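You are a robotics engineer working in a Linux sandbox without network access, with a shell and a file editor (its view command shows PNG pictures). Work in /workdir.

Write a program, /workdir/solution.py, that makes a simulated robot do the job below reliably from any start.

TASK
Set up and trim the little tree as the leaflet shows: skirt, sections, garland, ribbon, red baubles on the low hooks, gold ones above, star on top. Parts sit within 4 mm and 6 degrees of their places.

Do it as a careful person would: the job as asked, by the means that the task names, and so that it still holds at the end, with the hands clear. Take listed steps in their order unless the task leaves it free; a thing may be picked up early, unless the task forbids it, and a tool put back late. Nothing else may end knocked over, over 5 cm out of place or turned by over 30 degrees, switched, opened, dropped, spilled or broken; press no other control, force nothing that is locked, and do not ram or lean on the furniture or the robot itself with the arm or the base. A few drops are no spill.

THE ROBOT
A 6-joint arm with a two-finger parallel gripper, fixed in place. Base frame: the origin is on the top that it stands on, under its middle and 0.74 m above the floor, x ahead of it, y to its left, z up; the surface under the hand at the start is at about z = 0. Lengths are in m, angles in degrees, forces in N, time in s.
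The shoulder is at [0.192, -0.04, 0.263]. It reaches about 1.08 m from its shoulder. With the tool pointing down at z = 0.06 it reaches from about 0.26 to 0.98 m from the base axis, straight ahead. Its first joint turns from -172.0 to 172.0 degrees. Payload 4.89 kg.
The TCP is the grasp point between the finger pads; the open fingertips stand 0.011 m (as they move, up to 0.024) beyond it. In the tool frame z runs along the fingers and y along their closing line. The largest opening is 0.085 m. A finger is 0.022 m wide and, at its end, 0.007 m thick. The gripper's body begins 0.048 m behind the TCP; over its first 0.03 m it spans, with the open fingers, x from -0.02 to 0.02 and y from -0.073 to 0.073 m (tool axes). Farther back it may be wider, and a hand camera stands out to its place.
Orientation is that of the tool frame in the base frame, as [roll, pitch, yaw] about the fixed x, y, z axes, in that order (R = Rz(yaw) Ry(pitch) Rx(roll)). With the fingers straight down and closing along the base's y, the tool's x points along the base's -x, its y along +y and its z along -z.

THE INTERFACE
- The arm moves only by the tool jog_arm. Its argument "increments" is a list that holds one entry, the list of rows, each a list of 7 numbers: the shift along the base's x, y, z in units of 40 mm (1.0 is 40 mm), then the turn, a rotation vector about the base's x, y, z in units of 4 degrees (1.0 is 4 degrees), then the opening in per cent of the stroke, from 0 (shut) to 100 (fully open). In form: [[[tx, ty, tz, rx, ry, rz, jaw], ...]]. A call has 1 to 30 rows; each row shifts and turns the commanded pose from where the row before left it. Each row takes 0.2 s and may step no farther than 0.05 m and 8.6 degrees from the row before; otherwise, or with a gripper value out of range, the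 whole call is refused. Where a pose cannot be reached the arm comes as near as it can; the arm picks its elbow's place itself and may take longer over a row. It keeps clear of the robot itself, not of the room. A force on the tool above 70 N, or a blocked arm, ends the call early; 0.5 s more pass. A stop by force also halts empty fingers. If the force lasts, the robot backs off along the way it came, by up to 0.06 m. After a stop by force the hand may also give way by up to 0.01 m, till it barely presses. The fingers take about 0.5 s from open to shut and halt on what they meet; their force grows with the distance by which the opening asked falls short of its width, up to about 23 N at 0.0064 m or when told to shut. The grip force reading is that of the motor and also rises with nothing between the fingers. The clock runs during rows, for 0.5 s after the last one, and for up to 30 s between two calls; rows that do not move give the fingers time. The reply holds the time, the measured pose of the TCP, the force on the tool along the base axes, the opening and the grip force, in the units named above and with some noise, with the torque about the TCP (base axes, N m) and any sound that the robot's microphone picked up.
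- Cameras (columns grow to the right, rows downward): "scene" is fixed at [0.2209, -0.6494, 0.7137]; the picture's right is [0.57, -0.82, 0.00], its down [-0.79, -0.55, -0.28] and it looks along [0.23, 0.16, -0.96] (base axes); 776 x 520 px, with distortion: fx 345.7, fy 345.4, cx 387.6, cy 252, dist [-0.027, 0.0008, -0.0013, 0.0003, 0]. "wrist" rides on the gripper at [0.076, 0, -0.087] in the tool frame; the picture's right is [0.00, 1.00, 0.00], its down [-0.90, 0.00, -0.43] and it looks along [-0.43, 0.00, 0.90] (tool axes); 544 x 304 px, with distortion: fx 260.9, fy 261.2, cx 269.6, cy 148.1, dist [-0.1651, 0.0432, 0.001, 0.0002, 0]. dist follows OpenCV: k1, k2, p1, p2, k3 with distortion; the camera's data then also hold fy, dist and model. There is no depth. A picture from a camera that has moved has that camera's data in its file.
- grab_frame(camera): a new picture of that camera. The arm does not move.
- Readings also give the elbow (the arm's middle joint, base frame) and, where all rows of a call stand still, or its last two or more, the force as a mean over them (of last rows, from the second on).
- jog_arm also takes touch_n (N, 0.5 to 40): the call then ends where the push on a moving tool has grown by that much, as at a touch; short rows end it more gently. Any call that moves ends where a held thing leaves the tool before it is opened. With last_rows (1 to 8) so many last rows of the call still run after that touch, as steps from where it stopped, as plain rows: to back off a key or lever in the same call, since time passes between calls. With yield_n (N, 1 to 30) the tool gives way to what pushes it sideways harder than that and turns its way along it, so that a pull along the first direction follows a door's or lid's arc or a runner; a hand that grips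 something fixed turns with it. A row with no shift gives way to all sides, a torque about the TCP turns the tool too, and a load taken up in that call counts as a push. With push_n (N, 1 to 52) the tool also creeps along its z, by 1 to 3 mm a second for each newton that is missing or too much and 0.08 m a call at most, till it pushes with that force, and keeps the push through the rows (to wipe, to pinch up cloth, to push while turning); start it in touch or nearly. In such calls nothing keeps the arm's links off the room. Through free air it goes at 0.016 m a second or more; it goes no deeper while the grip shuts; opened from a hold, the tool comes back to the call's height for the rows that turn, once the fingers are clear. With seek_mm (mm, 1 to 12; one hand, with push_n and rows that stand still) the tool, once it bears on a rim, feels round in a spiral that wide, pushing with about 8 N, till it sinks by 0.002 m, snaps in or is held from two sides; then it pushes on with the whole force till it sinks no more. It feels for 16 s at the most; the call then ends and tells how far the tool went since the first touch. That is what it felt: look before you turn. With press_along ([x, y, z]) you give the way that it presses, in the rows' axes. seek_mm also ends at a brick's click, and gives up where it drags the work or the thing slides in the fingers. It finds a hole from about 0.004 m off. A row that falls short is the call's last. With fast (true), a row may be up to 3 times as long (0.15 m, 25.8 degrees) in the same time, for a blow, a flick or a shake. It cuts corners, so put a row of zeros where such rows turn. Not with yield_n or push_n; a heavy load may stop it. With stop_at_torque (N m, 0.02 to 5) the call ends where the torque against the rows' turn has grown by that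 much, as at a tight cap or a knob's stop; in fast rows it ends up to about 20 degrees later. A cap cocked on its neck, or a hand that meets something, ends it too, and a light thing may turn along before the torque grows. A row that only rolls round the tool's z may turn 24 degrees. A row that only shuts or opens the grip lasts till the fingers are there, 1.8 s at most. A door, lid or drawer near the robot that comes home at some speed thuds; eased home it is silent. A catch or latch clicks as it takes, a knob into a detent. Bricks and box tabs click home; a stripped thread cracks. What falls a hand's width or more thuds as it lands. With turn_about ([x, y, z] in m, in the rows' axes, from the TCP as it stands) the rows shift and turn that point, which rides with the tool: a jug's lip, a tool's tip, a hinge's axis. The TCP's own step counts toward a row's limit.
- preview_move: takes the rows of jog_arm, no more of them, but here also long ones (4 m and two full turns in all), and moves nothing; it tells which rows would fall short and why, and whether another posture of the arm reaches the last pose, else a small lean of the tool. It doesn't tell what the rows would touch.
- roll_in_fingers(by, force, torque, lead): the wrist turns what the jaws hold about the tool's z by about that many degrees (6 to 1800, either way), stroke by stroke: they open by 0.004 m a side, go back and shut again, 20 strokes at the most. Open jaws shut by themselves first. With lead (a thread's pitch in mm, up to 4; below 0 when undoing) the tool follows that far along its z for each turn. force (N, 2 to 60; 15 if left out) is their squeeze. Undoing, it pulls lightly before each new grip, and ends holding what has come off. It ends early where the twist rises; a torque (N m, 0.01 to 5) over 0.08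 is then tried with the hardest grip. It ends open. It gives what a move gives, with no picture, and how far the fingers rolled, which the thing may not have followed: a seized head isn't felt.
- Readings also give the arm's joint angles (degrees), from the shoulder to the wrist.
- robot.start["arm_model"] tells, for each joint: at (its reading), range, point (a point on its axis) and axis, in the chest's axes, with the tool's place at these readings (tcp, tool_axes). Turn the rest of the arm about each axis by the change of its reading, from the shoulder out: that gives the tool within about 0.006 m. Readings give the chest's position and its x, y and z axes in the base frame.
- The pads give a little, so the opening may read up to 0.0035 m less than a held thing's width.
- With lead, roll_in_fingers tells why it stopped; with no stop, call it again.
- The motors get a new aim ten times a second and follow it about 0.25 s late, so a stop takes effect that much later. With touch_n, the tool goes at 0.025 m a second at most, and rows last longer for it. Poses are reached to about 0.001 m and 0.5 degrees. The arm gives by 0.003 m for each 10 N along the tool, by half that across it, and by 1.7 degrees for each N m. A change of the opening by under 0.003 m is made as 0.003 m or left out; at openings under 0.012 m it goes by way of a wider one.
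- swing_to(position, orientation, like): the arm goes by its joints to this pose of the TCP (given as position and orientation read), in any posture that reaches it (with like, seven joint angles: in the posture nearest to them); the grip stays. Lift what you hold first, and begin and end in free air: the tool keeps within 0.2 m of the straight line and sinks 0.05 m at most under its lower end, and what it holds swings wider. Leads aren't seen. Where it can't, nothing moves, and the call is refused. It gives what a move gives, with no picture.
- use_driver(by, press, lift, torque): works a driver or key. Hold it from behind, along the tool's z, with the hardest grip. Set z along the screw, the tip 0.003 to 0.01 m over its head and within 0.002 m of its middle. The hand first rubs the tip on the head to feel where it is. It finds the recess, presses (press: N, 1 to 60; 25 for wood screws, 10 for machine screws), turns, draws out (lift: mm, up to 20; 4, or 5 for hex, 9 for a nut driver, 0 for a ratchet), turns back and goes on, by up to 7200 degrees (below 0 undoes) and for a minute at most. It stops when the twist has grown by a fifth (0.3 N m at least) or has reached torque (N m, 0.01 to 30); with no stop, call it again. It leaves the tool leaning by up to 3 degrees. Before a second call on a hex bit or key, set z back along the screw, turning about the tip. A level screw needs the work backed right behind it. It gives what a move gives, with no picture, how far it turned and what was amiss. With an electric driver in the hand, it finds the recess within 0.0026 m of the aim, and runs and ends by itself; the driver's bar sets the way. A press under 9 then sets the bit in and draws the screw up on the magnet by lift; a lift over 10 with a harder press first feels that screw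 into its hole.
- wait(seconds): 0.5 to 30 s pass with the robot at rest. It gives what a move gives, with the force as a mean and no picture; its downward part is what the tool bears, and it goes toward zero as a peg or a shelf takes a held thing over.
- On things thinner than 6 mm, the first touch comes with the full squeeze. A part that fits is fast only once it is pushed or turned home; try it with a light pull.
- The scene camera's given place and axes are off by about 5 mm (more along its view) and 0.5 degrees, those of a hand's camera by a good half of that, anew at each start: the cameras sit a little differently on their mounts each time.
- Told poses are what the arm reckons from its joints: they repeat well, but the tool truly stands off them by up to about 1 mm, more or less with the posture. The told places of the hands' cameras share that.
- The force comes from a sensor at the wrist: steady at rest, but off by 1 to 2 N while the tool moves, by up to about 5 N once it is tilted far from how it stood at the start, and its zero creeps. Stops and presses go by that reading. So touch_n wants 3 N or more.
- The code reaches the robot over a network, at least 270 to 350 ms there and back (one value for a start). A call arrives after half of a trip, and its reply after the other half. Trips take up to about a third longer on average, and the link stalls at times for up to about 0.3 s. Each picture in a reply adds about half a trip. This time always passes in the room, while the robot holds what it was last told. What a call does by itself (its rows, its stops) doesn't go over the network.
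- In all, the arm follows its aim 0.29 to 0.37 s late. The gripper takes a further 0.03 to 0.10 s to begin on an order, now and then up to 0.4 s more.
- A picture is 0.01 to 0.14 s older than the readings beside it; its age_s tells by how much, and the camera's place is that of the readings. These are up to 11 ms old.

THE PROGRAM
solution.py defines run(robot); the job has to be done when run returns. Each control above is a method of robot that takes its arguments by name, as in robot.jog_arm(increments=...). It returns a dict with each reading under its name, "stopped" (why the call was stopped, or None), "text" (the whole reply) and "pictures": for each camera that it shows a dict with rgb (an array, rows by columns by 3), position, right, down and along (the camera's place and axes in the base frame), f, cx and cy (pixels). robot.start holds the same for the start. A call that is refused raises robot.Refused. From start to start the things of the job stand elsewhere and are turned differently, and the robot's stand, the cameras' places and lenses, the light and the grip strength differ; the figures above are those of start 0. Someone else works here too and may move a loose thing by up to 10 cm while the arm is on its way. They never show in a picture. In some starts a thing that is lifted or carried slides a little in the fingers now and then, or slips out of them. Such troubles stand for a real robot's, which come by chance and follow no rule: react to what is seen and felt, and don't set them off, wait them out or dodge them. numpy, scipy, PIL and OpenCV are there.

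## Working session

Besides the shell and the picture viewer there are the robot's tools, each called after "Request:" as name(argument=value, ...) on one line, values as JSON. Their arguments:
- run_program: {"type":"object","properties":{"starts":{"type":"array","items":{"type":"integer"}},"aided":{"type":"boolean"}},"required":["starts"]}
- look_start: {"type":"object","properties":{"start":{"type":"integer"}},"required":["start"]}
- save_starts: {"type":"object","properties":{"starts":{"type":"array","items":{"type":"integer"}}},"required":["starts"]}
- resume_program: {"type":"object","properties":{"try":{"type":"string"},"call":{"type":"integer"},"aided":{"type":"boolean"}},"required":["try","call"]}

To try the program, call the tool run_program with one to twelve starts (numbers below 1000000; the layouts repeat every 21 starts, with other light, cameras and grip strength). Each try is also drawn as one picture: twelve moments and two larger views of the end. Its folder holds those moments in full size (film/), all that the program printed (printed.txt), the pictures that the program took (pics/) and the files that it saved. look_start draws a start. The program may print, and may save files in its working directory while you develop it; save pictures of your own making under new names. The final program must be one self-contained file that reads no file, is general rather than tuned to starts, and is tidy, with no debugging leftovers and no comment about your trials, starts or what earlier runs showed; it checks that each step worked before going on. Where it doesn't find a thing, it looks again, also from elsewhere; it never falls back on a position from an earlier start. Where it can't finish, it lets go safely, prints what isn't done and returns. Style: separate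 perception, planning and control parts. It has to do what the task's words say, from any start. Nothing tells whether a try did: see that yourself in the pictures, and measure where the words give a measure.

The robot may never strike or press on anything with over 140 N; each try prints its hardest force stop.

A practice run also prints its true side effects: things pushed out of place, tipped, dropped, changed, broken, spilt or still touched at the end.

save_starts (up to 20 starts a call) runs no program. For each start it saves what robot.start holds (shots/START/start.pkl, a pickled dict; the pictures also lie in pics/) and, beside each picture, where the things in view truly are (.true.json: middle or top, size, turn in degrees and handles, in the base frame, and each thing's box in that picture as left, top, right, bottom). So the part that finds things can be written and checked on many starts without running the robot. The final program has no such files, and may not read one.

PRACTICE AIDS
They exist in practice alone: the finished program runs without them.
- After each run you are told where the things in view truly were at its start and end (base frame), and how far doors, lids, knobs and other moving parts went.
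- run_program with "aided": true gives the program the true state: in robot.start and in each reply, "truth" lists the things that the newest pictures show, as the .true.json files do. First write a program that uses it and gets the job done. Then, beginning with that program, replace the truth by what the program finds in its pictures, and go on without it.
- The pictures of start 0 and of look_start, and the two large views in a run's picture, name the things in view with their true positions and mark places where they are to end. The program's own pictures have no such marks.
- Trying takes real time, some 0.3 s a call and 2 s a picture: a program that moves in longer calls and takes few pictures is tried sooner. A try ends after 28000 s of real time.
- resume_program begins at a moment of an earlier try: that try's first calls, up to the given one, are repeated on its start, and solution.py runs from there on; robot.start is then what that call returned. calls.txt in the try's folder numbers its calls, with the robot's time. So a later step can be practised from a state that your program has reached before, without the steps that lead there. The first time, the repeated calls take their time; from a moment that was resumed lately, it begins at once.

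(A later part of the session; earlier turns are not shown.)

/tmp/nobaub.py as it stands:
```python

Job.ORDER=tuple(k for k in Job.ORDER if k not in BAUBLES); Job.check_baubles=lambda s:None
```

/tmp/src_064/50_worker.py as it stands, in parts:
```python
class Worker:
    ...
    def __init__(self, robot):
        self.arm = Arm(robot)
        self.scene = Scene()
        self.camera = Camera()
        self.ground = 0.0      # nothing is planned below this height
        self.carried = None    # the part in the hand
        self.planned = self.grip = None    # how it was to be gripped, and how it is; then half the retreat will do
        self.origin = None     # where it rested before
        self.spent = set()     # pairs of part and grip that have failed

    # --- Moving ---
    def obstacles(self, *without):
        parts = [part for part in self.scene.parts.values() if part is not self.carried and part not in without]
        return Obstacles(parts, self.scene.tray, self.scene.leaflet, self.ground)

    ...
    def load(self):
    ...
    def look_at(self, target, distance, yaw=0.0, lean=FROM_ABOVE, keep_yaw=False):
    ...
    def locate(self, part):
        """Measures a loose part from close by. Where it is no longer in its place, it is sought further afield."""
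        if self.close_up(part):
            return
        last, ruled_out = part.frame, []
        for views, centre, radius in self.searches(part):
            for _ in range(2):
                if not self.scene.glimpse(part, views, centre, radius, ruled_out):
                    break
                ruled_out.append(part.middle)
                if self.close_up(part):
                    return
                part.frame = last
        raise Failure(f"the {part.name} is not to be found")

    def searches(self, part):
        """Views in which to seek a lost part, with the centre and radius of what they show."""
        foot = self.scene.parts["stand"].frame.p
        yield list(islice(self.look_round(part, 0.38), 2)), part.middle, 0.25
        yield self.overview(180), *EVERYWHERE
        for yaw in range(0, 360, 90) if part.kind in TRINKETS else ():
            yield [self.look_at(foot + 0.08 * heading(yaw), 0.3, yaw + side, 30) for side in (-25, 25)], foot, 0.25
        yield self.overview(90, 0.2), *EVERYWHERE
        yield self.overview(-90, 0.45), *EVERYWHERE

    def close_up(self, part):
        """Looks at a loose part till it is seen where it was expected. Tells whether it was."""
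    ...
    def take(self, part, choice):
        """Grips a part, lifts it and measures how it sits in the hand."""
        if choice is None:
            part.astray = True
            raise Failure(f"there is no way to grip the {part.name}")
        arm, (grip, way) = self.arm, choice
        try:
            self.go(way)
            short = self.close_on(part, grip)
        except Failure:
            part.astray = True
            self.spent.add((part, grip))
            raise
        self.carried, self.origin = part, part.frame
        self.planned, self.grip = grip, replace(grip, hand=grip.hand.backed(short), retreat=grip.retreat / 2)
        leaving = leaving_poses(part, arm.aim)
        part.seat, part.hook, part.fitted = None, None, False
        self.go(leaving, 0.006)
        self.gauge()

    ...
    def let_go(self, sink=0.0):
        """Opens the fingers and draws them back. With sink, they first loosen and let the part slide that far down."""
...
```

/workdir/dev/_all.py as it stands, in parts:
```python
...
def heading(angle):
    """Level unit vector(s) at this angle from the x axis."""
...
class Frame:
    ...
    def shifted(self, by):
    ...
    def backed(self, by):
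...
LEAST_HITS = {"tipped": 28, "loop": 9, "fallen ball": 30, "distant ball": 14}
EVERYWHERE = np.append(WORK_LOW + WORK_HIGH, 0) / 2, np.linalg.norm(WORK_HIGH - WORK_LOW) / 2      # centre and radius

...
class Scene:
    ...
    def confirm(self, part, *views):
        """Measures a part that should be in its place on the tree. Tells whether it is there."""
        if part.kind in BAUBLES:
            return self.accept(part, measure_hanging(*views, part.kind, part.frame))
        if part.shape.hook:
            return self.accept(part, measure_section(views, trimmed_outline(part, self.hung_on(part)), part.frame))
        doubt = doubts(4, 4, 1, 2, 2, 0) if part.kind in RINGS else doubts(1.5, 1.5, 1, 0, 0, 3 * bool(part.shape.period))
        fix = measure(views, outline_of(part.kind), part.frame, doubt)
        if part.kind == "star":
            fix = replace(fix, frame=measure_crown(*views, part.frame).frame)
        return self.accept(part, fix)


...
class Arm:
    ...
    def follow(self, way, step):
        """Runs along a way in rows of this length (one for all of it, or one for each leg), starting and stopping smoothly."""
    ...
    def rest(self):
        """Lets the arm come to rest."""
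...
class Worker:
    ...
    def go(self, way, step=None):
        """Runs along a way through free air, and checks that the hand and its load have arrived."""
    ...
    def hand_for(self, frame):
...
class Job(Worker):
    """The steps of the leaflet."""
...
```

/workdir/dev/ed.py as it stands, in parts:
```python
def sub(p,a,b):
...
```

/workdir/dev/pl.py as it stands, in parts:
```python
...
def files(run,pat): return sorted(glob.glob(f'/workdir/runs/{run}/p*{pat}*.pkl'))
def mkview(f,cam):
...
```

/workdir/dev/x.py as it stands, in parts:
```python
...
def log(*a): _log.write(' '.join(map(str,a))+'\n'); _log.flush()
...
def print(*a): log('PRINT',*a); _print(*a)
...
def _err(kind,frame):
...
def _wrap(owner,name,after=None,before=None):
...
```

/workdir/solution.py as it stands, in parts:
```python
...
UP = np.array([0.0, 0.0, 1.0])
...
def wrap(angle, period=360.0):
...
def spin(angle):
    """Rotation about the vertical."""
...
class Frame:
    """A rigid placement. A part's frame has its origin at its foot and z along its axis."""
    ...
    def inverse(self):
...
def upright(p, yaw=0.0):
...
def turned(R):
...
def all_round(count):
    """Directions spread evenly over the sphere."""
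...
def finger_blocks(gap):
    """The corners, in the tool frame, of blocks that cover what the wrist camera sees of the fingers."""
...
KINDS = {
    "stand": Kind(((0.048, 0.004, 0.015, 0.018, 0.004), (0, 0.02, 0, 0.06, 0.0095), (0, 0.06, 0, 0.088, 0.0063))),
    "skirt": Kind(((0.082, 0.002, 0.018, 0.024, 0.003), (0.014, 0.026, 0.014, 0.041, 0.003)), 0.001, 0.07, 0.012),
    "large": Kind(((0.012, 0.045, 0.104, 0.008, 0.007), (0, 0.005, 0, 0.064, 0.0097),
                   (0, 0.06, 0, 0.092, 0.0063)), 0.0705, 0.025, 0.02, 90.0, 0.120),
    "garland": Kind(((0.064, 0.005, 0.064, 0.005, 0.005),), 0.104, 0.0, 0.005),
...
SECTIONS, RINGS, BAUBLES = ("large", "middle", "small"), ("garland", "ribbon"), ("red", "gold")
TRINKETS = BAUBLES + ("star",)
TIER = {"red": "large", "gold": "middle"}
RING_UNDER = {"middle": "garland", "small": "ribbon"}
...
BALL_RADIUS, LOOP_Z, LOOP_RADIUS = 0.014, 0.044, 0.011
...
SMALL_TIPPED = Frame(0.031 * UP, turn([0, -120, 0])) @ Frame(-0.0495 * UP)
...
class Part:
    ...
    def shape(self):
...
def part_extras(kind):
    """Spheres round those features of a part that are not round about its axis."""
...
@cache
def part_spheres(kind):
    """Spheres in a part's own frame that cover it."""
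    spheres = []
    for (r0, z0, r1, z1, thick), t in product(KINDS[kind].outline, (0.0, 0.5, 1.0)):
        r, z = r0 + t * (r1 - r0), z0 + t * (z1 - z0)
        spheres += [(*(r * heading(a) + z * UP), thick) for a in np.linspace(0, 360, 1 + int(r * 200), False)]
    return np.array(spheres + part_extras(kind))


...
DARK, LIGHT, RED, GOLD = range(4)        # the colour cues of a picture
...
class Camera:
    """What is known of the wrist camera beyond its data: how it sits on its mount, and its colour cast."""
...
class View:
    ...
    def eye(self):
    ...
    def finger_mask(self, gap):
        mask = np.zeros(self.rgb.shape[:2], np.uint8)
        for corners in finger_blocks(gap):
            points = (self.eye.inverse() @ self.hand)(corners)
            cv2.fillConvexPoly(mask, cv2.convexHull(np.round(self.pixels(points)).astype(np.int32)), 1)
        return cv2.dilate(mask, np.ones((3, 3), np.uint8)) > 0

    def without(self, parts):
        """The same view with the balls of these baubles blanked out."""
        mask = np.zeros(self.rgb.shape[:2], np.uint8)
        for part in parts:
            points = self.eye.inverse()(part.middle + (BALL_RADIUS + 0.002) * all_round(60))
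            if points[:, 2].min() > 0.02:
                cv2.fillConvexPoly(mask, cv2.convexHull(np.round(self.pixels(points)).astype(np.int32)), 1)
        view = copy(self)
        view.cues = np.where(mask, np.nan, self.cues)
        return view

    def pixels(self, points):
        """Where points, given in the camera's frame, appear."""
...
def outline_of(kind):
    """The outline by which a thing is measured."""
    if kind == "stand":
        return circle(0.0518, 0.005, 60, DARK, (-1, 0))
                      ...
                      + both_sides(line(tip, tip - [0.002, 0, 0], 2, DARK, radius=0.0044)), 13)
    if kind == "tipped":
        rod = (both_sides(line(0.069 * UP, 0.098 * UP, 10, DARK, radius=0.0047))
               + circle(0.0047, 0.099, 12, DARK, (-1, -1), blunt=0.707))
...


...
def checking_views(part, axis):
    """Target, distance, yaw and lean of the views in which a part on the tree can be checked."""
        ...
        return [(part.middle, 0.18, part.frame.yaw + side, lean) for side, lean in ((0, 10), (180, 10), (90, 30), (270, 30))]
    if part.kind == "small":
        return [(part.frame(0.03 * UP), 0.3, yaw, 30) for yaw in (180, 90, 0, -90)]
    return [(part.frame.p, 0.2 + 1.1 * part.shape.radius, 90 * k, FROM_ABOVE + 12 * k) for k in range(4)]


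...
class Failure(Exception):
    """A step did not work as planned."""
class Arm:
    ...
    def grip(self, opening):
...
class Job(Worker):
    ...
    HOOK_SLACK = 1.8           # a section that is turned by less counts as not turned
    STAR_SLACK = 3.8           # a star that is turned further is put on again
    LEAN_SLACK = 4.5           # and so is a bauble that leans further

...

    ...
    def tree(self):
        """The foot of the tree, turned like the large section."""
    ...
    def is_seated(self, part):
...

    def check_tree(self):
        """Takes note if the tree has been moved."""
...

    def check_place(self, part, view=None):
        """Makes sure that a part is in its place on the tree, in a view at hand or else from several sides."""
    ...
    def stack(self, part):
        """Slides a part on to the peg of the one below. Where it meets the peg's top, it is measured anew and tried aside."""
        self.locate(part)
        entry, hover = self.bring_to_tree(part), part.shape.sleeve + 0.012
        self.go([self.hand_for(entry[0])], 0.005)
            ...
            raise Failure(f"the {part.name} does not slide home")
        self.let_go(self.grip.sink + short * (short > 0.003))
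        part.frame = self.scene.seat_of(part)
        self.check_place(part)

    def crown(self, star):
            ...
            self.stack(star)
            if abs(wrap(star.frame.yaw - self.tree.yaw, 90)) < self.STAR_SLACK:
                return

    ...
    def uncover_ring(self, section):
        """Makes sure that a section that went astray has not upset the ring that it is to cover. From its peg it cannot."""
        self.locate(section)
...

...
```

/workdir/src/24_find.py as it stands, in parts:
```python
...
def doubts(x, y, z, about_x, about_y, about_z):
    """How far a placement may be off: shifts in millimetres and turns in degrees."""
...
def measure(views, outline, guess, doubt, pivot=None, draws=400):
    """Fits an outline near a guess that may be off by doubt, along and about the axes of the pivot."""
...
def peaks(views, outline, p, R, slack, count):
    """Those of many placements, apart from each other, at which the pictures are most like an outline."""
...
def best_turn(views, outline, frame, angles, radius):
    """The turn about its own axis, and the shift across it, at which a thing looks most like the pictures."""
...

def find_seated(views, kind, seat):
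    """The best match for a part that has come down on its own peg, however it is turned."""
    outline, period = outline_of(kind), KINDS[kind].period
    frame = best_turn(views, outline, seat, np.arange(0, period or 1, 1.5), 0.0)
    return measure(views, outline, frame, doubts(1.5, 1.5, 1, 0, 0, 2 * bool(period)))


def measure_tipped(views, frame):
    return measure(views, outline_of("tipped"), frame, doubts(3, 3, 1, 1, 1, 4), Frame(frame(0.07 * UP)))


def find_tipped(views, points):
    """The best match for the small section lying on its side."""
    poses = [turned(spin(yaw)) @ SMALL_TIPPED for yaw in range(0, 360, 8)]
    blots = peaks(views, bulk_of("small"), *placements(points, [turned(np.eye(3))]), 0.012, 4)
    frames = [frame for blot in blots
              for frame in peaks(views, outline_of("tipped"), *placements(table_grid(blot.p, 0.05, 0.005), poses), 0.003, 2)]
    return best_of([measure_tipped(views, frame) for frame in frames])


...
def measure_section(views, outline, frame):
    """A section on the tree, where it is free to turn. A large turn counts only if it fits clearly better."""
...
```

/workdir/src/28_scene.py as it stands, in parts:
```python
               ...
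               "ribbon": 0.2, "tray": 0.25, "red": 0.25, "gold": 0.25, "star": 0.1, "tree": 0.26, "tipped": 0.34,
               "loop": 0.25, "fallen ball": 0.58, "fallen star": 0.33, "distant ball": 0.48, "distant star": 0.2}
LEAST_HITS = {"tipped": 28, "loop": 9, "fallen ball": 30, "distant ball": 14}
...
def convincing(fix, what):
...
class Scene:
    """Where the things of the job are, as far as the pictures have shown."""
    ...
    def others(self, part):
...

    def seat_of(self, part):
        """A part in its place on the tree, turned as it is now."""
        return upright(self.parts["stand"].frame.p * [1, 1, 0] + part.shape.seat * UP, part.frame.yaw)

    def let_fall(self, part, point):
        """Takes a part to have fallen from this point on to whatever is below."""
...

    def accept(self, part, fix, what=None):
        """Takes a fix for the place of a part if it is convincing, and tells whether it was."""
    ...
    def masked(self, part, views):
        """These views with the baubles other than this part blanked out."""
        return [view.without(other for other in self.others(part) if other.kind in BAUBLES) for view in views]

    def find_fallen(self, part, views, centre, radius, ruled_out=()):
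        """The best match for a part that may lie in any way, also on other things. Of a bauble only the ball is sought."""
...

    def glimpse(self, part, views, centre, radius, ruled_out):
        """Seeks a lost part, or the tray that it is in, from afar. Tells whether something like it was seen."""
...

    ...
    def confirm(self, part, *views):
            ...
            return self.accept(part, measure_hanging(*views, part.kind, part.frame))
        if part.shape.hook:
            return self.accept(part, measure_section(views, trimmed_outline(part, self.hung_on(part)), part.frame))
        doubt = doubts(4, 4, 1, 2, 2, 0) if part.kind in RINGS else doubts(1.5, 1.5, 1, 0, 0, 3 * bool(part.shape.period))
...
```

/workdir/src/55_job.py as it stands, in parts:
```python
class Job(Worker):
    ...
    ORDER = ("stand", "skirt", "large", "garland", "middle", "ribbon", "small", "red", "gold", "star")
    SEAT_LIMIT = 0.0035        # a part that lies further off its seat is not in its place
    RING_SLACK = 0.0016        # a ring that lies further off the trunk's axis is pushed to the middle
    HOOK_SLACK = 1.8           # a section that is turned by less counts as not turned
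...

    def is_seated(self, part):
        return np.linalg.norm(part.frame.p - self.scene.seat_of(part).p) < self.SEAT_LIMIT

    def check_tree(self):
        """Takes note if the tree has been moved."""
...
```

```bash
cd /workdir && cp /tmp/src_064/28_scene.py /tmp/src_064/24_find.py src/ && python3 - <<'E'
exec(open('/workdir/dev/ed.py').read())
# geometry
sub('10','''@cache
def part_spheres(kind):
    """Spheres in a part's own frame that cover it."""
    spheres = []
''','''@cache
def body_spheres(kind):
    """Spheres in a part's own frame that cover what is round about its axis."""
    spheres = []
''')
sub('10','''    return np.array(spheres + part_extras(kind))
''','''    return np.array(spheres)


@cache
def part_spheres(kind):
    """Spheres in a part's own frame that cover it."""
    return np.vstack([body_spheres(kind), *part_extras(kind)])
''')
# view
sub('20','''        mask = np.zeros(self.rgb.shape[:2], np.uint8)
        for corners in finger_blocks(gap):
            points = (self.eye.inverse() @ self.hand)(corners)
            cv2.fillConvexPoly(mask, cv2.convexHull(np.round(self.pixels(points)).astype(np.int32)), 1)
        return cv2.dilate(mask, np.ones((3, 3), np.uint8)) > 0

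    def without(self, parts):
        """The same view with the balls of these baubles blanked out."""
        mask = np.zeros(self.rgb.shape[:2], np.uint8)
        for part in parts:
            points = self.eye.inverse()(part.middle + (BALL_RADIUS + 0.002) * all_round(60))
            if points[:, 2].min() > 0.02:
                cv2.fillConvexPoly(mask, cv2.convexHull(np.round(self.pixels(points)).astype(np.int32)), 1)
        view = copy(self)
        view.cues = np.where(mask, np.nan, self.cues)
        return view
''','''        mask = np.max([self.silhouette((self.eye.inverse() @ self.hand)(corners)) for corners in finger_blocks(gap)], 0)
        return cv2.dilate(mask, np.ones((3, 3), np.uint8)) > 0

    def silhouette(self, points):
        """Marks the pixels that the hull of these points, given in the camera's frame, covers."""
        hull = cv2.convexHull(np.round(self.pixels(points)).astype(np.int32))
        return cv2.fillConvexPoly(np.zeros(self.rgb.shape[:2], np.uint8), hull, 1)

    def without(self, parts):
        """The same view with the bodies of these parts blanked out; of a section only its darkness."""
        view = copy(self)
        view.cues = self.cues.copy()
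        for part in parts:
            spheres = body_spheres(part.kind)[:, None]
            points = (self.eye.inverse() @ part.frame)(spheres[..., :3] + (spheres[..., 3:] + 0.002) * all_round(60))
            if len(ahead := points[points[..., 2] > 0.02]):
                view.cues[DARK if part.kind in SECTIONS else slice(None), self.silhouette(ahead) > 0] = np.nan
        return view
''')
sub('22','''    if kind == "tipped":
''','''    if kind == "small from the side":
''')
sub('24','''def measure_tipped(views, frame):
    return measure(views, outline_of("tipped"), frame, doubts(3, 3, 1, 1, 1, 4), Frame(frame(0.07 * UP)))
''','''def find_seated(views, kind, seat):
    """The best match for a part that sits on its own peg, however it is turned."""
    outline, period = (outline_of("small from the side"), 0) if kind == "small" else (outline_of(kind), KINDS[kind].period)
    frame = best_turn(views, outline, seat, np.arange(0, period or 1, 1.5), 0.0)
    return measure(views, outline, frame, doubts(1.5, 1.5, 2, 0, 0, 2 * bool(period)))


def measure_tipped(views, frame):
    return measure(views, outline_of("small from the side"), frame, doubts(3, 3, 1, 1, 1, 4), Frame(frame(0.07 * UP)))
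''')
sub('24','''    poses = [turned(spin(yaw)) @ SMALL_TIPPED for yaw in range(0, 360, 8)]
''','''    outline, poses = outline_of("small from the side"), [turned(spin(yaw)) @ SMALL_TIPPED for yaw in range(0, 360, 8)]
''')
sub('24','''peaks(views, outline_of("tipped"), *placements''','''peaks(views, outline, *placements''')
sub('28','''"distant ball": 0.48, "distant star": 0.2}''','''"distant ball": 0.48, "distant star": 0.2,
               "seated": 0.33, "seated star": 0.15}''')
sub('28','''    def let_fall(self, part, point):''','''    def seat_of(self, part):
        """A part in its place on the tree, turned as it is now."""
        return upright(self.parts["stand"].frame.p * [1, 1, 0] + part.shape.seat * UP, part.frame.yaw)

    def let_fall(self, part, point):''')
sub('28','''        """These views with the baubles other than this part blanked out."""
        return [view.without(other for other in self.others(part) if other.kind in BAUBLES) for view in views]
''','''        """These views without what might be taken for this part: the other baubles and the sections on the tree."""
        alike = [other for other in self.others(part) if other.kind in BAUBLES or (other.fitted and other.kind in SECTIONS)]
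        return [view.without(alike) for view in views]
''')
sub('28','''    def glimpse(self, part, views, centre, radius, ruled_out):''','''    def spot_seated(self, part, views):
        """Seeks a part on its own peg. Tells whether it is there."""
        fix = find_seated(views, part.kind, self.seat_of(part))
        return self.accept(part, fix, "seated star" if part.kind == "star" else "seated")

    def glimpse(self, part, views, centre, radius, ruled_out):''')
sub('28','''        if part.shape.hook:
            return self.accept(part, measure_section(''','''        if part.kind == "small":
            return self.spot_seated(part, views)
        if part.shape.hook:
            return self.accept(part, measure_section(''')
# worker
sub('50','''        self.origin = None     # where it rested before
''','''        self.origin = None     # where it rested before
        self.dropped = None    # the part that fell last, till it is in hand again or in its place
''')
sub('50','''        parts = [part for part in self.scene.parts.values() if part is not self.carried and part not in without]
        return''','''        """What the hand has to keep clear of. An upper part that was dropped may still be about its seat."""
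        parts = [part for part in self.scene.parts.values() if part is not self.carried and part not in without]
        if self.dropped in parts and self.dropped.kind in UPPER_PARTS and not self.dropped.fitted:
            parts.append(replace(self.dropped, frame=self.scene.seat_of(self.dropped)))
        return''')
sub('50','''            self.carried = None
            raise Failure(f"the {part.name} slipped''','''            self.carried, self.dropped = None, part
            raise Failure(f"the {part.name} slipped''')
sub('50','''        self.carried, self.origin = part, part.frame
''','''        self.carried, self.origin, self.dropped = part, part.frame, None
''')
sub('50','''        if self.close_up(part):
            return
        last, ruled_out''','''        if self.fell_on_peg(part) or self.close_up(part):
            return
        last, ruled_out''')
sub('50','''    def searches(self, part):''','''    def fell_on_peg(self, part):
        """Whether a part that went astray over the tree has come down on its own peg."""
        seated = replace(part, frame=self.scene.seat_of(part))
        if not (part.astray and part.shape.sleeve and np.linalg.norm((part.frame.p - seated.frame.p)[:2]) < 0.06):
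            return False
        return self.scene.spot_seated(part, [self.look_at(*stance) for stance in checking_views(seated, seated.frame.p)])

    def searches(self, part):''')
sub('10','''TIER = {''','''UPPER_PARTS = ("middle", "small", "star")
TIER = {''')
# job
sub('55','''        """Slides a part on to the peg of the one below. Where it meets the peg's top, it is measured anew and tried aside."""
        self.locate(part)
        entry, hover''','''        """Sets a part on the peg of the one below, unless it sits there already as it should."""
        self.locate(part)
        if not self.is_seated(part) or self.is_turned(part):
            self.slide_on(part)
        part.frame = self.scene.seat_of(part)
        self.check_place(part)

    def slide_on(self, part):
        """Slides a part on to its peg. Where it meets the peg's top, it is measured anew and tried aside."""
        entry, hover''')
sub('55','''        self.let_go(self.grip.sink + short * (short > 0.003))
        part.frame = self.scene.seat_of(part)
        self.check_place(part)
''','''        self.let_go(self.grip.sink + short * (short > 0.003))
''')
sub('55','''            if abs(wrap(star.frame.yaw - self.tree.yaw, 90)) < self.STAR_SLACK:
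''','''            if not self.is_turned(star):
''')
sub('55','''    def check_tree(self):''','''    def is_turned(self, part):
        """Whether a part's hooks, or the star's points, are out of line with the large section's hooks."""
        return part.shape.period >= 90 and abs(wrap(part.frame.yaw - self.tree.yaw, 90)) > self.TURN_SLACK

    def check_tree(self):''')
sub('55','''    STAR_SLACK = 3.8           # a star that is turned further is put on again
''','''    TURN_SLACK = 3.8           # a part that is turned further is put on again
''')
sub('55','''has not upset the ring that it is to cover. From its peg it cannot."""''','''has not upset the ring that it is to cover, unless it fell on its peg."""''')
E
grep -n '"tipped"' src/*.py | cut -c1-140; grep -n "def sight" -A14 src/50_worker.py | grep -n astray; dev/mk.sh; awk 'length>130{print FILENAME": "FNR}' solution.py
cat > /tmp/t41.py <<'E'
import os
exec(open('/workdir/dev/pl.py').read())
from multiprocessing import Pool
def groups(run):
    fs=files(run,'small_locate_sight'); G=[]; 
    for f in fs:
        n=int(os.path.basename(f)[1:4])
        if G and n==G[-1][-1][0]+1 and len(G[-1])<3: G[-1].append((n,f))
        else: G.append([(n,f)])
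    return [[f for _,f in g] for g in G if len(g)==3]
def job(fs):
    d=pickle.load(open(fs[0],'rb'))
    if 'parts' not in d or not d['parts']['middle'][3]: return None
    cam=Camera(Frame(*d['mount']),d['white']); V=[mkview(f,cam) for f in fs]
    s=Scene(); s.tray=Frame(*d['tray'])
    for n,p in V[0].parts.items(): s.parts[n].frame=p.frame; s.parts[n].fitted=p.fitted
    part=s.parts['small']; T=[t for v in V for t in v.truth if 'small' in t['name']]
    out=fs[0].split('/')[-2][2:]+' '+os.path.basename(fs[0])[:4]+(' true z %.2f r %.2f tilt %.0f'%(T[0]['centre'][2],np.linalg.norm((T[0]['centre']-s.parts['stand'].frame.p)[:2]),T[0]['tilt']) if T else ' unseen')
    for views in ([v.without([o for o in s.others(part) if o.kind in BAUBLES]) for v in V],s.masked(part,V)):
        f=s.find_fallen(part,views,part.middle,0.13)
        out+=' | '+('none' if f is None else '%s %.2f/%.0f %s'%('OK' if convincing(f,'small') else 'no',f.share,f.sought,'err %.0f'%(1000*np.linalg.norm(f.frame(0.0495*UP)-T[0]['centre'])) if T else ''))
    return out
runs=[os.path.basename(r) for r in sorted(glob.glob('/workdir/runs/04[4-9]_*')+glob.glob('/workdir/runs/05[0-9]_*'))]
G=[g for r in runs for g in groups(r)[:2]]+[g for r in ('065_start2','065_start3019','065_start8') for g in groups(r)[:3]]
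with Pool(2) as p:
    for l in p.imap(job,G):
        if l: print(l,flush=True)
E
timeout 500 python3 /tmp/t41.py
```

```text
src/28_scene.py:4:               "ribbon": 0.2, "tray": 0.25, "red": 0.25, "gold": 0.25, "star": 0.1, "tree": 0.26, "tipped": 0.34,
src/28_scene.py:7:LEAST_HITS = {"tipped": 28, "loop": 9, "fallen ball": 30, "distant ball": 14}
src/28_scene.py:114:        if part.kind == "small" and convincing(tipped := find_tipped(views, self.vacant(part, points)), "tipped"):
8:194-            if not part.astray or np.linalg.norm(part.middle - before) > 0.005:
10:196-        elif not part.astray:
4_start104 p074 true z -0.71 r 1.27 tilt 120 | no 0.12/227 err 1420 | no 0.11/161 err 1496
4_start104 p077 true z -0.71 r 1.27 tilt 120 | OK 0.21/80 err 1583 | no 0.10/62 err 1467
4_start105 p075 true z 0.20 r 0.10 tilt 57 | OK 0.19/54 err 37 | OK 0.21/61 err 106
4_start105 p078 true z 0.20 r 0.10 tilt 57 | OK 0.28/36 err 82 | OK 0.21/48 err 88
5_start110 p113 true z 0.05 r 0.36 tilt 0 | OK 0.26/268 err 5 | OK 0.26/268 err 5
5_start110 p116 true z 0.05 r 0.36 tilt 0 | OK 0.29/273 err 3 | OK 0.29/273 err 3
5_start111 p105 true z 0.05 r 0.37 tilt 0 | OK 0.31/229 err 3 | OK 0.31/229 err 3
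5_start111 p108 true z 0.05 r 0.37 tilt 0 | OK 0.28/273 err 2 | OK 0.28/273 err 2
6_start112 p107 true z 0.03 r 0.52 tilt 120 | no 0.15/273 err 552 | none
6_start112 p114 true z 0.03 r 0.52 tilt 120 | OK 0.18/182 err 587 | none
6_start113 p097 true z 0.05 r 0.32 tilt 0 | OK 0.34/113 err 27 | OK 0.34/113 err 27
6_start113 p100 true z 0.05 r 0.32 tilt 0 | OK 0.33/273 err 3 | OK 0.33/273 err 3
1_start140 p052 true z 0.05 r 0.30 tilt 0 | OK 0.30/254 err 1 | OK 0.30/254 err 1
1_start140 p055 true z 0.05 r 0.30 tilt 0 | OK 0.34/273 err 2 | OK 0.34/273 err 2
6_start2125 p044 true z 0.05 r 0.36 tilt 0 | OK 0.27/258 err 1 | OK 0.27/258 err 1
6_start2125 p047 true z 0.05 r 0.36 tilt 0 | OK 0.31/273 err 1 | OK 0.31/273 err 1
5_start2 p076 true z 0.26 r 0.00 tilt 0 | OK 0.49/64 err 251 | OK 0.23/93 err 31
5_start2 p079 true z 0.26 r 0.00 tilt 0 | OK 0.36/35 err 90 | no 0.08/87 err 159
5_start2 p082 true z 0.26 r 0.00 tilt 0 | no 0.16/211 err 246 | OK 0.26/45 err 32
5_start3019 p076 true z 0.26 r 0.00 tilt 0 | OK 0.49/60 err 250 | OK 0.22/78 err 47
5_start3019 p079 true z 0.26 r 0.00 tilt 0 | OK 0.18/103 err 91 | OK 0.35/26 err 52
5_start3019 p082 true z 0.26 r 0.00 tilt 0 | OK 0.41/78 err 249 | OK 0.30/56 err 26
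5_start8 p076 true z 0.26 r 0.00 tilt 0 | OK 0.18/141 err 234 | OK 0.17/84 err 62
5_start8 p079 true z 0.26 r 0.00 tilt 0 | OK 0.41/69 err 250 | no 0.16/124 err 74
5_start8 p082 true z 0.26 r 0.00 tilt 0 | OK 0.38/38 err 98 | OK 0.30/32 err 69
```

```bash
cd /workdir && python3 - <<'E'
exec(open('/workdir/dev/ed.py').read())
sub('50','''    def fell_on_peg(self, part):
        """Whether a part that went astray over the tree has come down on its own peg."""
        seated = replace(part, frame=self.scene.seat_of(part))
        if not (part.astray and part.shape.sleeve and np.linalg.norm((part.frame.p - seated.frame.p)[:2]) < 0.06):
            return False
        return self.scene.spot_seated(part, [self.look_at(*stance) for stance in checking_views(seated, seated.frame.p)])
''','''    def on_its_peg(self, part):
        """Whether a part sits on its own peg. One that went astray near there may have come down on it."""
        seat = self.scene.seat_of(part)
        if not part.shape.sleeve or np.linalg.norm((part.frame.p - seat.p)[:2]) > 0.06:
            return False
        if not part.astray:
            return self.scene.is_seated(part)
        stances = checking_views(replace(part, frame=seat), seat.p)
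        return self.scene.spot_seated(part, [self.look_at(*stance) for stance in stances])
''')
sub('50','self.fell_on_peg(part)','self.on_its_peg(part)')
sub('55','''    def is_seated(self, part):
        return np.linalg.norm(part.frame.p - self.scene.seat_of(part).p) < self.SEAT_LIMIT

''','')
sub('55','''    SEAT_LIMIT = 0.0035        # a part that lies further off its seat is not in its place
''','')
sub('55','self.SEAT_LIMIT','SEAT_LIMIT')
s=open('src/55_job.py').read().replace('self.is_seated(','self.scene.is_seated('); open('src/55_job.py','w').write(s)
sub('28','''    def let_fall(self, part, point):''','''    def is_seated(self, part):
        return np.linalg.norm(part.frame.p - self.seat_of(part).p) < SEAT_LIMIT

    def let_fall(self, part, point):''')
sub('28','''EVERYWHERE = ''','''SEAT_LIMIT = 0.0035        # a part that lies further off its seat is not in its place
EVERYWHERE = ''')
sub('28','''doubts(1.5, 1.5, 1, 0, 0, 3 * bool(part.shape.period))
        fix = measure(views, outline_of''','''doubts(1.5, 1.5, 1, 0, 0, 3 * bool(part.shape.period))
        fix = measure(views, outline_of''')
E
dev/mk.sh; cat > /tmp/t42.py <<'E'
import os
exec(open('/workdir/dev/pl.py').read())
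def load(fs):
    d=pickle.load(open(fs[0],'rb')); cam=Camera(Frame(*d['mount']),d['white'])
    V=[mkview(f,cam) for f in fs]; P=V[0].parts
    return V,lambda kind:upright(P['stand'].frame.p*[1,1,0]+KINDS[kind].seat*UP,P['large'].frame.yaw)
runs=[os.path.basename(r) for r in sorted(glob.glob('/workdir/runs/066_*'))]
for kind in ('middle','small','star'):
  for w in ('pos','neg'):
    out=[]
    for r in runs:
        V,seat=load(files(r,f'{kind}_*peg{w}')); f=find_seated(V,kind,seat(kind))
        out.append('%.2f d%.1f'%(f.share,1000*np.linalg.norm(f.frame.p-seat(kind).p))+(' y%.1f'%wrap(f.frame.yaw-seat(kind).yaw,90) if kind!='small' and w=='pos' else ''))
        if kind=='small' and w=='neg': out[-1]+=' max1 %.2f'%max(find_seated([v],kind,seat(kind)).share for v in V)
    print(kind,w,' | '.join(out))
out=[]
for r in sorted(glob.glob('/workdir/runs/05[0156]_*')+glob.glob('/workdir/runs/061_*')):
    fs=files(os.path.basename(r),'small_stack_check_place')
    if fs: V,seat=load(fs[:1]); out.append(find_seated(V,'small',seat('small')).share)
print(np.round(np.sort(out),2))
E
timeout 500 python3 /tmp/t42.py
```

```text
middle pos 0.69 d1.3 y0.1 | 0.75 d1.6 y-0.1 | 0.66 d1.7 y-0.4 | 0.85 d1.4 y0.4 | 0.45 d1.7 y-0.1 | 0.62 d1.2 y-0.0
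middle neg 0.24 d1.1 | 0.17 d0.7 | 0.18 d1.7 | 0.18 d0.7 | 0.13 d1.3 | 0.16 d0.9
small pos 0.55 d1.9 | 0.59 d1.7 | 0.60 d1.3 | 0.57 d1.2 | 0.50 d2.0 | 0.52 d1.2
small neg 0.05 d2.6 max1 0.18 | 0.05 d3.7 max1 0.18 | 0.01 d1.5 max1 0.02 | 0.04 d2.6 max1 0.14 | 0.03 d3.2 max1 0.11 | 0.03 d3.6 max1 0.12
star pos 0.42 d1.4 y0.9 | 0.39 d0.9 y0.4 | 0.37 d0.7 y-0.5 | 0.41 d0.4 y-0.9 | 0.27 d1.3 y-0.5 | 0.38 d1.0 y-2.5
star neg 0.01 d0.6 | 0.04 d0.5 | 0.02 d0.4 | 0.05 d4.6 | 0.01 d1.0 | 0.02 d2.3
[0.38 0.39 0.39 0.43 0.43 0.45 0.46 0.46 0.46 0.47 0.47 0.48 0.48 0.48 0.48 0.48 0.48 0.48 0.49 0.49 0.49 0.5  0.5  0.5  0.51 0.53 0.53 0.53 0.53 0.54 0.54 0.54 0.54 0.54 0.54 0.55 0.55 0.55 0.55
 0.57 0.58 0.59 0.69]
```

```bash
cd /workdir && sed -i 's/"seated": 0.33/"seated": 0.32/' src/28_scene.py && cat > /tmp/drop.py <<'E'

_dropped=set(); _btt=Job.bring_to_tree
def _drop(self,part):
    entry=_btt(self,part)
    x=self.tree.p[0]; off=OFFS(x)
    if part.shape.sleeve and part.kind not in _dropped and (off==0 or part.kind in UPPER_PARTS):
        _dropped.add(part.kind); log('NOTE TEST DROP',part.kind,off)
        self.go([self.hand_for(entry[0]).shifted(off*heading(100.0))],0.005)
        at=self.arm.pose
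        self.arm.grip(self.grip.release); self.arm.rest()
        self.arm.follow([self.arm.aim.backed(0.07)],0.008); self.arm.grip(0)
        self.scene.let_fall(part,(at@self.grip.held).p); self.carried=None; self.dropped=part
        raise Failure(f'the {part.name} was dropped by the test')
    return entry
Job.bring_to_tree=_drop
def OFFS(x): return 0.012 if abs(x-0.367)<0.004 else 0.03 if abs(x-0.375)<0.004 else 0.055 if abs(x-0.337)<0.004 else 0
def _cap(r,s):
    if s.reading['t']>1900: raise RuntimeError('test time cap')
_wrap(Arm,'picture',_cap)
_wrap(G,'find_seated',lambda r,v,k,s:log('     seated? %s %.2f/%.0f'%(k,r.share,r.sought),_err(k,r.frame)))
E
dev/mk.sh dev/x.py /tmp/pv.py /tmp/nobaub.py /tmp/drop.py
```

```text
(no output)
```

Request:
run_program(starts=[3019,2,8,3014,3018,3021], aided=true)

```text
start 3019: the program ran to its end; ended at 1123 s after 458 calls; force stops 0; side effects: none; picture: runs/067_start3019/film.png
truly, at the start (base frame, m): little tree stand middle [0.352, -0.475, 0.047], turned 102.0 degrees; large tree section middle [0.392, -0.902, 0.047], turned 95.0 degrees; mini red bauble middle [0.238, -0.261, 0.034], turned 107.0 degrees; mini red bauble middle [0.225, -0.217, 0.034], turned 107.0 degrees; small tree section middle [0.466, -0.041, 0.05], turned 90.0 degrees; mini gold bauble middle [0.208, -0.318, 0.034], turned 107.0 degrees; wired bead garland middle [0.22, -0.649, 0.005], turned 87.0 degrees; mini gold bauble middle [0.194, -0.274, 0.034], turned 107.0 degrees; mini gold bauble middle [0.181, -0.23, 0.034], turned 107.0 degrees; middle tree section middle [0.425, -0.285, 0.044], turned 90.0 degrees; wired ribbon hoop middle [0.302, -0.043, 0.009], turned 75.0 degrees; star topper middle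 [0.189, -0.176, 0.049], turned 107.0 degrees; little tree skirt middle [0.416, -0.661, 0.022], turned 79.0 degrees; bauble holder middle [0.216, -0.268, 0.014], turned 107.0 degrees
truly, at the end (base frame, m): mini red bauble middle [0.265, -0.348, 0.033], turned 107.0 degrees; mini red bauble middle [0.252, -0.304, 0.033], turned 107.0 degrees; large tree section middle [0.352, -0.474, 0.117], turned 89.0 degrees; mini red bauble middle [0.238, -0.26, 0.033], turned 107.0 degrees; mini red bauble middle [0.225, -0.216, 0.033], turned 107.0 degrees; small tree section middle [0.352, -0.475, 0.262], turned 81.0 degrees; mini gold bauble middle [0.221, -0.362, 0.033], turned 107.0 degrees; mini gold bauble middle [0.208, -0.318, 0.033], turned 107.0 degrees; wired bead garland middle [0.351, -0.475, 0.11], turned -19.0 degrees; mini gold bauble middle [0.194, -0.274, 0.033], turned 107.0 degrees; mini gold bauble middle [0.181, -0.23, 0.033], turned 107.0 degrees; middle tree section middle [0.351, -0.474, 0.188], turned 88.0 degrees; wired ribbon hoop middle [0.351, -0.473, 0.184], turned 72.0 degrees; star topper middle [0.351, -0.475, 0.333], turned 179.0 degrees; little tree skirt middle [0.352, -0.475, 0.023], turned 82.0 degrees
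Trouble: the skirt was dropped by the test.
Trouble: the large section slipped out of the fingers.
Trouble: the large section was dropped by the test.
Trouble: the middle section was dropped by the test.
Trouble: the small section was dropped by the test.
Trouble: the star was dropped by the test.
Not in place: red bauble 1, red bauble 2, red bauble 3, red bauble 4, gold bauble 1, gold bauble 2, gold bauble 3, gold bauble 4.

start 2: the program ran to its end; ended at 583 s after 280 calls; force stops 0; side effects: none; picture: runs/067_start2/film.png
truly, at the start (base frame, m): little tree stand middle [0.313, -0.489, 0.047], turned 90.0 degrees; mini red bauble middle [0.213, -0.383, 0.034], turned 89.0 degrees; mini red bauble middle [0.214, -0.337, 0.034], turned 89.0 degrees; large tree section middle [0.304, -0.887, 0.047], turned 93.0 degrees; mini red bauble middle [0.215, -0.291, 0.034], turned 89.0 degrees; mini red bauble middle [0.216, -0.245, 0.034], turned 89.0 degrees; small tree section middle [0.474, -0.066, 0.05], turned 96.0 degrees; mini gold bauble middle [0.167, -0.382, 0.034], turned 89.0 degrees; mini gold bauble middle [0.168, -0.336, 0.034], turned 89.0 degrees; wired bead garland middle [0.205, -0.665, 0.005], turned 90.0 degrees; mini gold bauble middle [0.169, -0.29, 0.034], turned 89.0 degrees; mini gold bauble middle [0.17, -0.244, 0.034], turned 89.0 degrees; middle tree section middle [0.388, -0.286, 0.044], turned 82.0 degrees; wired ribbon hoop middle [0.225, -0.013, 0.009], turned 56.0 degrees; star topper middle [0.194, -0.195, 0.049], turned 89.0 degrees; little tree skirt middle [0.432, -0.662, 0.022], turned 97.0 degrees
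truly, at the end (base frame, m): little tree stand middle [0.362, -0.523, 0.047], turned 88.0 degrees; mini red bauble middle [0.213, -0.383, 0.034], turned 89.0 degrees; mini red bauble middle [0.214, -0.337, 0.034], turned 89.0 degrees; large tree section middle [0.361, -0.523, 0.117], turned 82.0 degrees; mini red bauble middle [0.215, -0.291, 0.034], turned 89.0 degrees; mini red bauble middle [0.216, -0.245, 0.034], turned 89.0 degrees; small tree section middle [0.474, -0.066, 0.05], turned 96.0 degrees; mini gold bauble middle [0.167, -0.382, 0.034], turned 89.0 degrees; mini gold bauble middle [0.168, -0.336, 0.034], turned 89.0 degrees; wired bead garland middle [0.323, -0.614, 0.06], turned 81.0 degrees; mini gold bauble middle [0.169, -0.29, 0.034], turned 89.0 degrees; mini gold bauble middle [0.17, -0.244, 0.034], turned 89.0 degrees; middle tree section middle [0.388, -0.286, 0.044], turned 82.0 degrees; wired ribbon hoop middle [0.225, -0.013, 0.009], turned 56.0 degrees; star topper middle [0.194, -0.195, 0.049], turned 89.0 degrees; little tree skirt middle [0.361, -0.523, 0.023], turned 101.0 degrees
Trouble: the skirt was dropped by the test.
Trouble: the large section was dropped by the test.
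Trouble: the garland slipped out of the fingers.
Trouble: the garland slipped out of the fingers.
Trouble: there is no way to grip the garland.
Trouble: there is no way to grip the garland.
Trouble: there is no way to grip the garland.
Trouble: there is no way to grip the garland.
Giving up: the same step keeps failing.
Not in place: middle section, small section, garland, ribbon, red bauble 1, red bauble 2, red bauble 3, red bauble 4, gold bauble 1, gold bauble 2, gold bauble 3, gold bauble 4, star.

start 8: the program ran to its end; ended at 734 s after 331 calls; force stops 0; side effects: none; picture: runs/067_start8/film.png
truly, at the start (base frame, m): little tree stand middle [0.303, -0.505, 0.047], turned 80.0 degrees; mini red bauble middle [0.139, -0.387, 0.034], turned 66.0 degrees; mini red bauble middle [0.157, -0.345, 0.034], turned 66.0 degrees; large tree section middle [0.355, -0.887, 0.047], turned 95.0 degrees; mini red bauble middle [0.176, -0.302, 0.034], turned 66.0 degrees; mini red bauble middle [0.194, -0.26, 0.034], turned 66.0 degrees; small tree section middle [0.465, -0.054, 0.05], turned 93.0 degrees; mini gold bauble middle [0.097, -0.368, 0.034], turned 66.0 degrees; mini gold bauble middle [0.115, -0.326, 0.034], turned 66.0 degrees; wired bead garland middle [0.21, -0.665, 0.005], turned 90.0 degrees; mini gold bauble middle [0.133, -0.284, 0.034], turned 66.0 degrees; mini gold bauble middle [0.152, -0.242, 0.034], turned 66.0 degrees; middle tree section middle [0.381, -0.27, 0.044], turned 88.0 degrees; wired ribbon hoop middle [0.28, -0.069, 0.009], turned 73.0 degrees; star topper middle [0.193, -0.205, 0.049], turned 66.0 degrees; little tree skirt middle [0.435, -0.675, 0.022], turned 90.0 degrees
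truly, at the end (base frame, m): mini red bauble middle [0.139, -0.387, 0.034], turned 66.0 degrees; mini red bauble middle [0.157, -0.345, 0.034], turned 66.0 degrees; large tree section middle [0.303, -0.505, 0.117], turned 100.0 degrees; mini red bauble middle [0.176, -0.302, 0.034], turned 66.0 degrees; mini red bauble middle [0.194, -0.26, 0.034], turned 66.0 degrees; small tree section middle [0.303, -0.505, 0.262], turned 93.0 degrees; mini gold bauble middle [0.097, -0.368, 0.034], turned 66.0 degrees; mini gold bauble middle [0.115, -0.326, 0.034], turned 66.0 degrees; wired bead garland middle [0.302, -0.504, 0.11], turned 8.0 degrees; mini gold bauble middle [0.133, -0.284, 0.034], turned 66.0 degrees; mini gold bauble middle [0.152, -0.242, 0.034], turned 66.0 degrees; middle tree section middle [0.303, -0.505, 0.188], turned 99.0 degrees; wired ribbon hoop middle [0.302, -0.503, 0.184], turned 113.0 degrees; star topper middle [0.302, -0.505, 0.333], turned 101.0 degrees; little tree skirt middle [0.302, -0.505, 0.023], turned 95.0 degrees
Trouble: the skirt was dropped by the test.
Trouble: the large section was dropped by the test.
Trouble: the middle section was dropped by the test.
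Trouble: the small section was dropped by the test.
Trouble: the star was dropped by the test.
Not in place: red bauble 1, red bauble 2, red bauble 3, red bauble 4, gold bauble 1, gold bauble 2, gold bauble 3, gold bauble 4.

start 3014: the program ran to its end; ended at 567 s after 264 calls; force stops 0; side effects: none; picture: runs/067_start3014/film.png
truly, at the start (base frame, m): little tree stand middle [0.367, -0.515, 0.047], turned 88.0 degrees; mini red bauble middle [0.245, -0.447, 0.034], turned 94.0 degrees; mini red bauble middle [0.242, -0.401, 0.034], turned 94.0 degrees; large tree section middle [0.306, -0.919, 0.047], turned 74.0 degrees; mini red bauble middle [0.239, -0.355, 0.034], turned 94.0 degrees; mini red bauble middle [0.236, -0.309, 0.034], turned 94.0 degrees; small tree section middle [0.467, -0.044, 0.05], turned 85.0 degrees; mini gold bauble middle [0.199, -0.45, 0.034], turned 94.0 degrees; mini gold bauble middle [0.196, -0.404, 0.034], turned 94.0 degrees; wired bead garland middle [0.197, -0.648, 0.005], turned 93.0 degrees; mini gold bauble middle [0.193, -0.358, 0.034], turned 94.0 degrees; mini gold bauble middle [0.19, -0.313, 0.034], turned 94.0 degrees; middle tree section middle [0.426, -0.292, 0.044], turned 85.0 degrees; wired ribbon hoop middle [0.252, -0.005, 0.009], turned 74.0 degrees; star topper middle [0.209, -0.261, 0.049], turned 94.0 degrees; little tree skirt middle [0.435, -0.675, 0.022], turned 90.0 degrees
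truly, at the end (base frame, m): mini red bauble middle [0.245, -0.447, 0.034], turned 94.0 degrees; mini red bauble middle [0.242, -0.401, 0.034], turned 94.0 degrees; large tree section middle [0.367, -0.515, 0.117], turned 90.0 degrees; mini red bauble middle [0.239, -0.355, 0.034], turned 94.0 degrees; mini red bauble middle [0.236, -0.309, 0.034], turned 94.0 degrees; small tree section middle [0.467, -0.044, 0.05], turned 85.0 degrees; mini gold bauble middle [0.199, -0.45, 0.034], turned 94.0 degrees; mini gold bauble middle [0.196, -0.404, 0.034], turned 94.0 degrees; wired bead garland middle [0.369, -0.471, 0.111], turned -168.0 degrees; mini gold bauble middle [0.193, -0.358, 0.034], turned 94.0 degrees; mini gold bauble middle [0.19, -0.313, 0.034], turned 94.0 degrees; middle tree section middle [0.414, -0.38, 0.04], turned -163.0 degrees; wired ribbon hoop middle [0.252, -0.005, 0.009], turned 74.0 degrees; star topper middle [0.209, -0.261, 0.049], turned 94.0 degrees; little tree skirt middle [0.366, -0.516, 0.023], turned 89.0 degrees
Trouble: the middle section was dropped by the test.
Trouble: there is no place to look from.
Trouble: there is no way to grip the garland.
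Trouble: there is no way to grip the garland.
Trouble: there is no way to grip the garland.
Trouble: there is no way to grip the garland.
Giving up: the same step keeps failing.
Not in place: middle section, small section, garland, ribbon, red bauble 1, red bauble 2, red bauble 3, red bauble 4, gold bauble 1, gold bauble 2, gold bauble 3, gold bauble 4, star.

start 3018: the program ran to its end; ended at 712 s after 312 calls; force stops 0; side effects: none; picture: runs/067_start3018/film.png
truly, at the start (base frame, m): little tree stand middle [0.375, -0.48, 0.047], turned 76.0 degrees; mini red bauble middle [0.197, -0.37, 0.034], turned 80.0 degrees; mini red bauble middle [0.204, -0.325, 0.034], turned 80.0 degrees; large tree section middle [0.301, -0.915, 0.047], turned 104.0 degrees; mini red bauble middle [0.212, -0.28, 0.034], turned 80.0 degrees; mini red bauble middle [0.22, -0.234, 0.034], turned 80.0 degrees; small tree section middle [0.471, -0.056, 0.05], turned 84.0 degrees; mini gold bauble middle [0.151, -0.363, 0.034], turned 80.0 degrees; mini gold bauble middle [0.159, -0.317, 0.034], turned 80.0 degrees; wired bead garland middle [0.204, -0.639, 0.005], turned 74.0 degrees; mini gold bauble middle [0.167, -0.272, 0.034], turned 80.0 degrees; mini gold bauble middle [0.174, -0.227, 0.034], turned 80.0 degrees; middle tree section middle [0.414, -0.275, 0.044], turned 94.0 degrees; wired ribbon hoop middle [0.26, -0.06, 0.009], turned 125.0 degrees; star topper middle [0.205, -0.181, 0.049], turned 80.0 degrees; little tree skirt middle [0.402, -0.654, 0.022], turned 88.0 degrees
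truly, at the end (base frame, m): mini red bauble middle [0.197, -0.37, 0.034], turned 80.0 degrees; mini red bauble middle [0.204, -0.325, 0.034], turned 80.0 degrees; large tree section middle [0.375, -0.479, 0.117], turned 98.0 degrees; mini red bauble middle [0.212, -0.28, 0.034], turned 80.0 degrees; mini red bauble middle [0.22, -0.234, 0.034], turned 80.0 degrees; small tree section middle [0.471, -0.056, 0.05], turned 84.0 degrees; mini gold bauble middle [0.151, -0.363, 0.034], turned 80.0 degrees; mini gold bauble middle [0.159, -0.317, 0.034], turned 80.0 degrees; wired bead garland middle [0.341, -0.449, 0.109], turned 20.0 degrees; mini gold bauble middle [0.167, -0.272, 0.034], turned 80.0 degrees; mini gold bauble middle [0.174, -0.227, 0.034], turned 80.0 degrees; middle tree section middle [0.308, -0.343, 0.049], turned -30.0 degrees; wired ribbon hoop middle [0.26, -0.06, 0.009], turned 125.0 degrees; star topper middle [0.205, -0.181, 0.049], turned 80.0 degrees; little tree skirt middle [0.374, -0.481, 0.023], turned 87.0 degrees
Trouble: the middle section was dropped by the test.
Trouble: there is no place to look from.
Trouble: there is no way to grip the garland.
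Trouble: there is no way to grip the garland.
Trouble: there is no way to grip the garland.
Trouble: there is no way to grip the garland.
Giving up: the same step keeps failing.
Not in place: middle section, small section, garland, ribbon, red bauble 1, red bauble 2, red bauble 3, red bauble 4, gold bauble 1, gold bauble 2, gold bauble 3, gold bauble 4, star.

start 3021: the program ran to its end; ended at 1052 s after 465 calls; force stops 0; side effects: none; picture: runs/067_start3021/film.png
truly, at the start (base frame, m): little tree stand middle [0.337, -0.492, 0.047], turned 70.0 degrees; mini red bauble middle [0.184, -0.417, 0.034], turned 111.0 degrees; mini red bauble middle [0.167, -0.374, 0.034], turned 111.0 degrees; large tree section middle [0.31, -0.912, 0.047], turned 72.0 degrees; mini red bauble middle [0.151, -0.331, 0.034], turned 111.0 degrees; mini red bauble middle [0.134, -0.288, 0.034], turned 111.0 degrees; small tree section middle [0.467, -0.032, 0.05], turned 88.0 degrees; mini gold bauble middle [0.141, -0.434, 0.034], turned 111.0 degrees; mini gold bauble middle [0.124, -0.391, 0.034], turned 111.0 degrees; wired bead garland middle [0.2, -0.651, 0.005], turned 92.0 degrees; mini gold bauble middle [0.108, -0.348, 0.034], turned 111.0 degrees; mini gold bauble middle [0.091, -0.305, 0.034], turned 111.0 degrees; middle tree section middle [0.376, -0.275, 0.044], turned 95.0 degrees; wired ribbon hoop middle [0.291, -0.001, 0.009], turned 98.0 degrees; star topper middle [0.094, -0.25, 0.049], turned 111.0 degrees; little tree skirt middle [0.413, -0.66, 0.022], turned 91.0 degrees
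truly, at the end (base frame, m): mini red bauble middle [0.184, -0.417, 0.034], turned 111.0 degrees; mini red bauble middle [0.167, -0.374, 0.034], turned 111.0 degrees; large tree section middle [0.337, -0.49, 0.117], turned 91.0 degrees; mini red bauble middle [0.151, -0.331, 0.034], turned 111.0 degrees; mini red bauble middle [0.134, -0.288, 0.034], turned 111.0 degrees; small tree section middle [0.467, -0.032, 0.05], turned 88.0 degrees; mini gold bauble middle [0.141, -0.434, 0.034], turned 111.0 degrees; mini gold bauble middle [0.124, -0.391, 0.034], turned 111.0 degrees; wired bead garland middle [0.324, -0.447, 0.109], turned -111.0 degrees; mini gold bauble middle [0.108, -0.348, 0.034], turned 111.0 degrees; mini gold bauble middle [0.091, -0.305, 0.034], turned 111.0 degrees; middle tree section middle [0.31, -0.378, 0.104], turned 48.0 degrees; wired ribbon hoop middle [0.291, -0.001, 0.009], turned 98.0 degrees; star topper middle [0.094, -0.25, 0.049], turned 111.0 degrees; little tree skirt middle [0.337, -0.492, 0.023], turned 87.0 degrees
Trouble: the middle section was dropped by the test.
Trouble: there is no way to grip the middle section.
Trouble: the middle section is not where it was.
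Trouble: there is no way to grip the middle section.
Trouble: there is no way to grip the middle section.
Trouble: the middle section is not where it was.
Trouble: the middle section is not to be found.
Giving up: the same step keeps failing.
Not in place: middle section, small section, ribbon, red bauble 1, red bauble 2, red bauble 3, red bauble 4, gold bauble 1, gold bauble 2, gold bauble 3, gold bauble 4, star.
```

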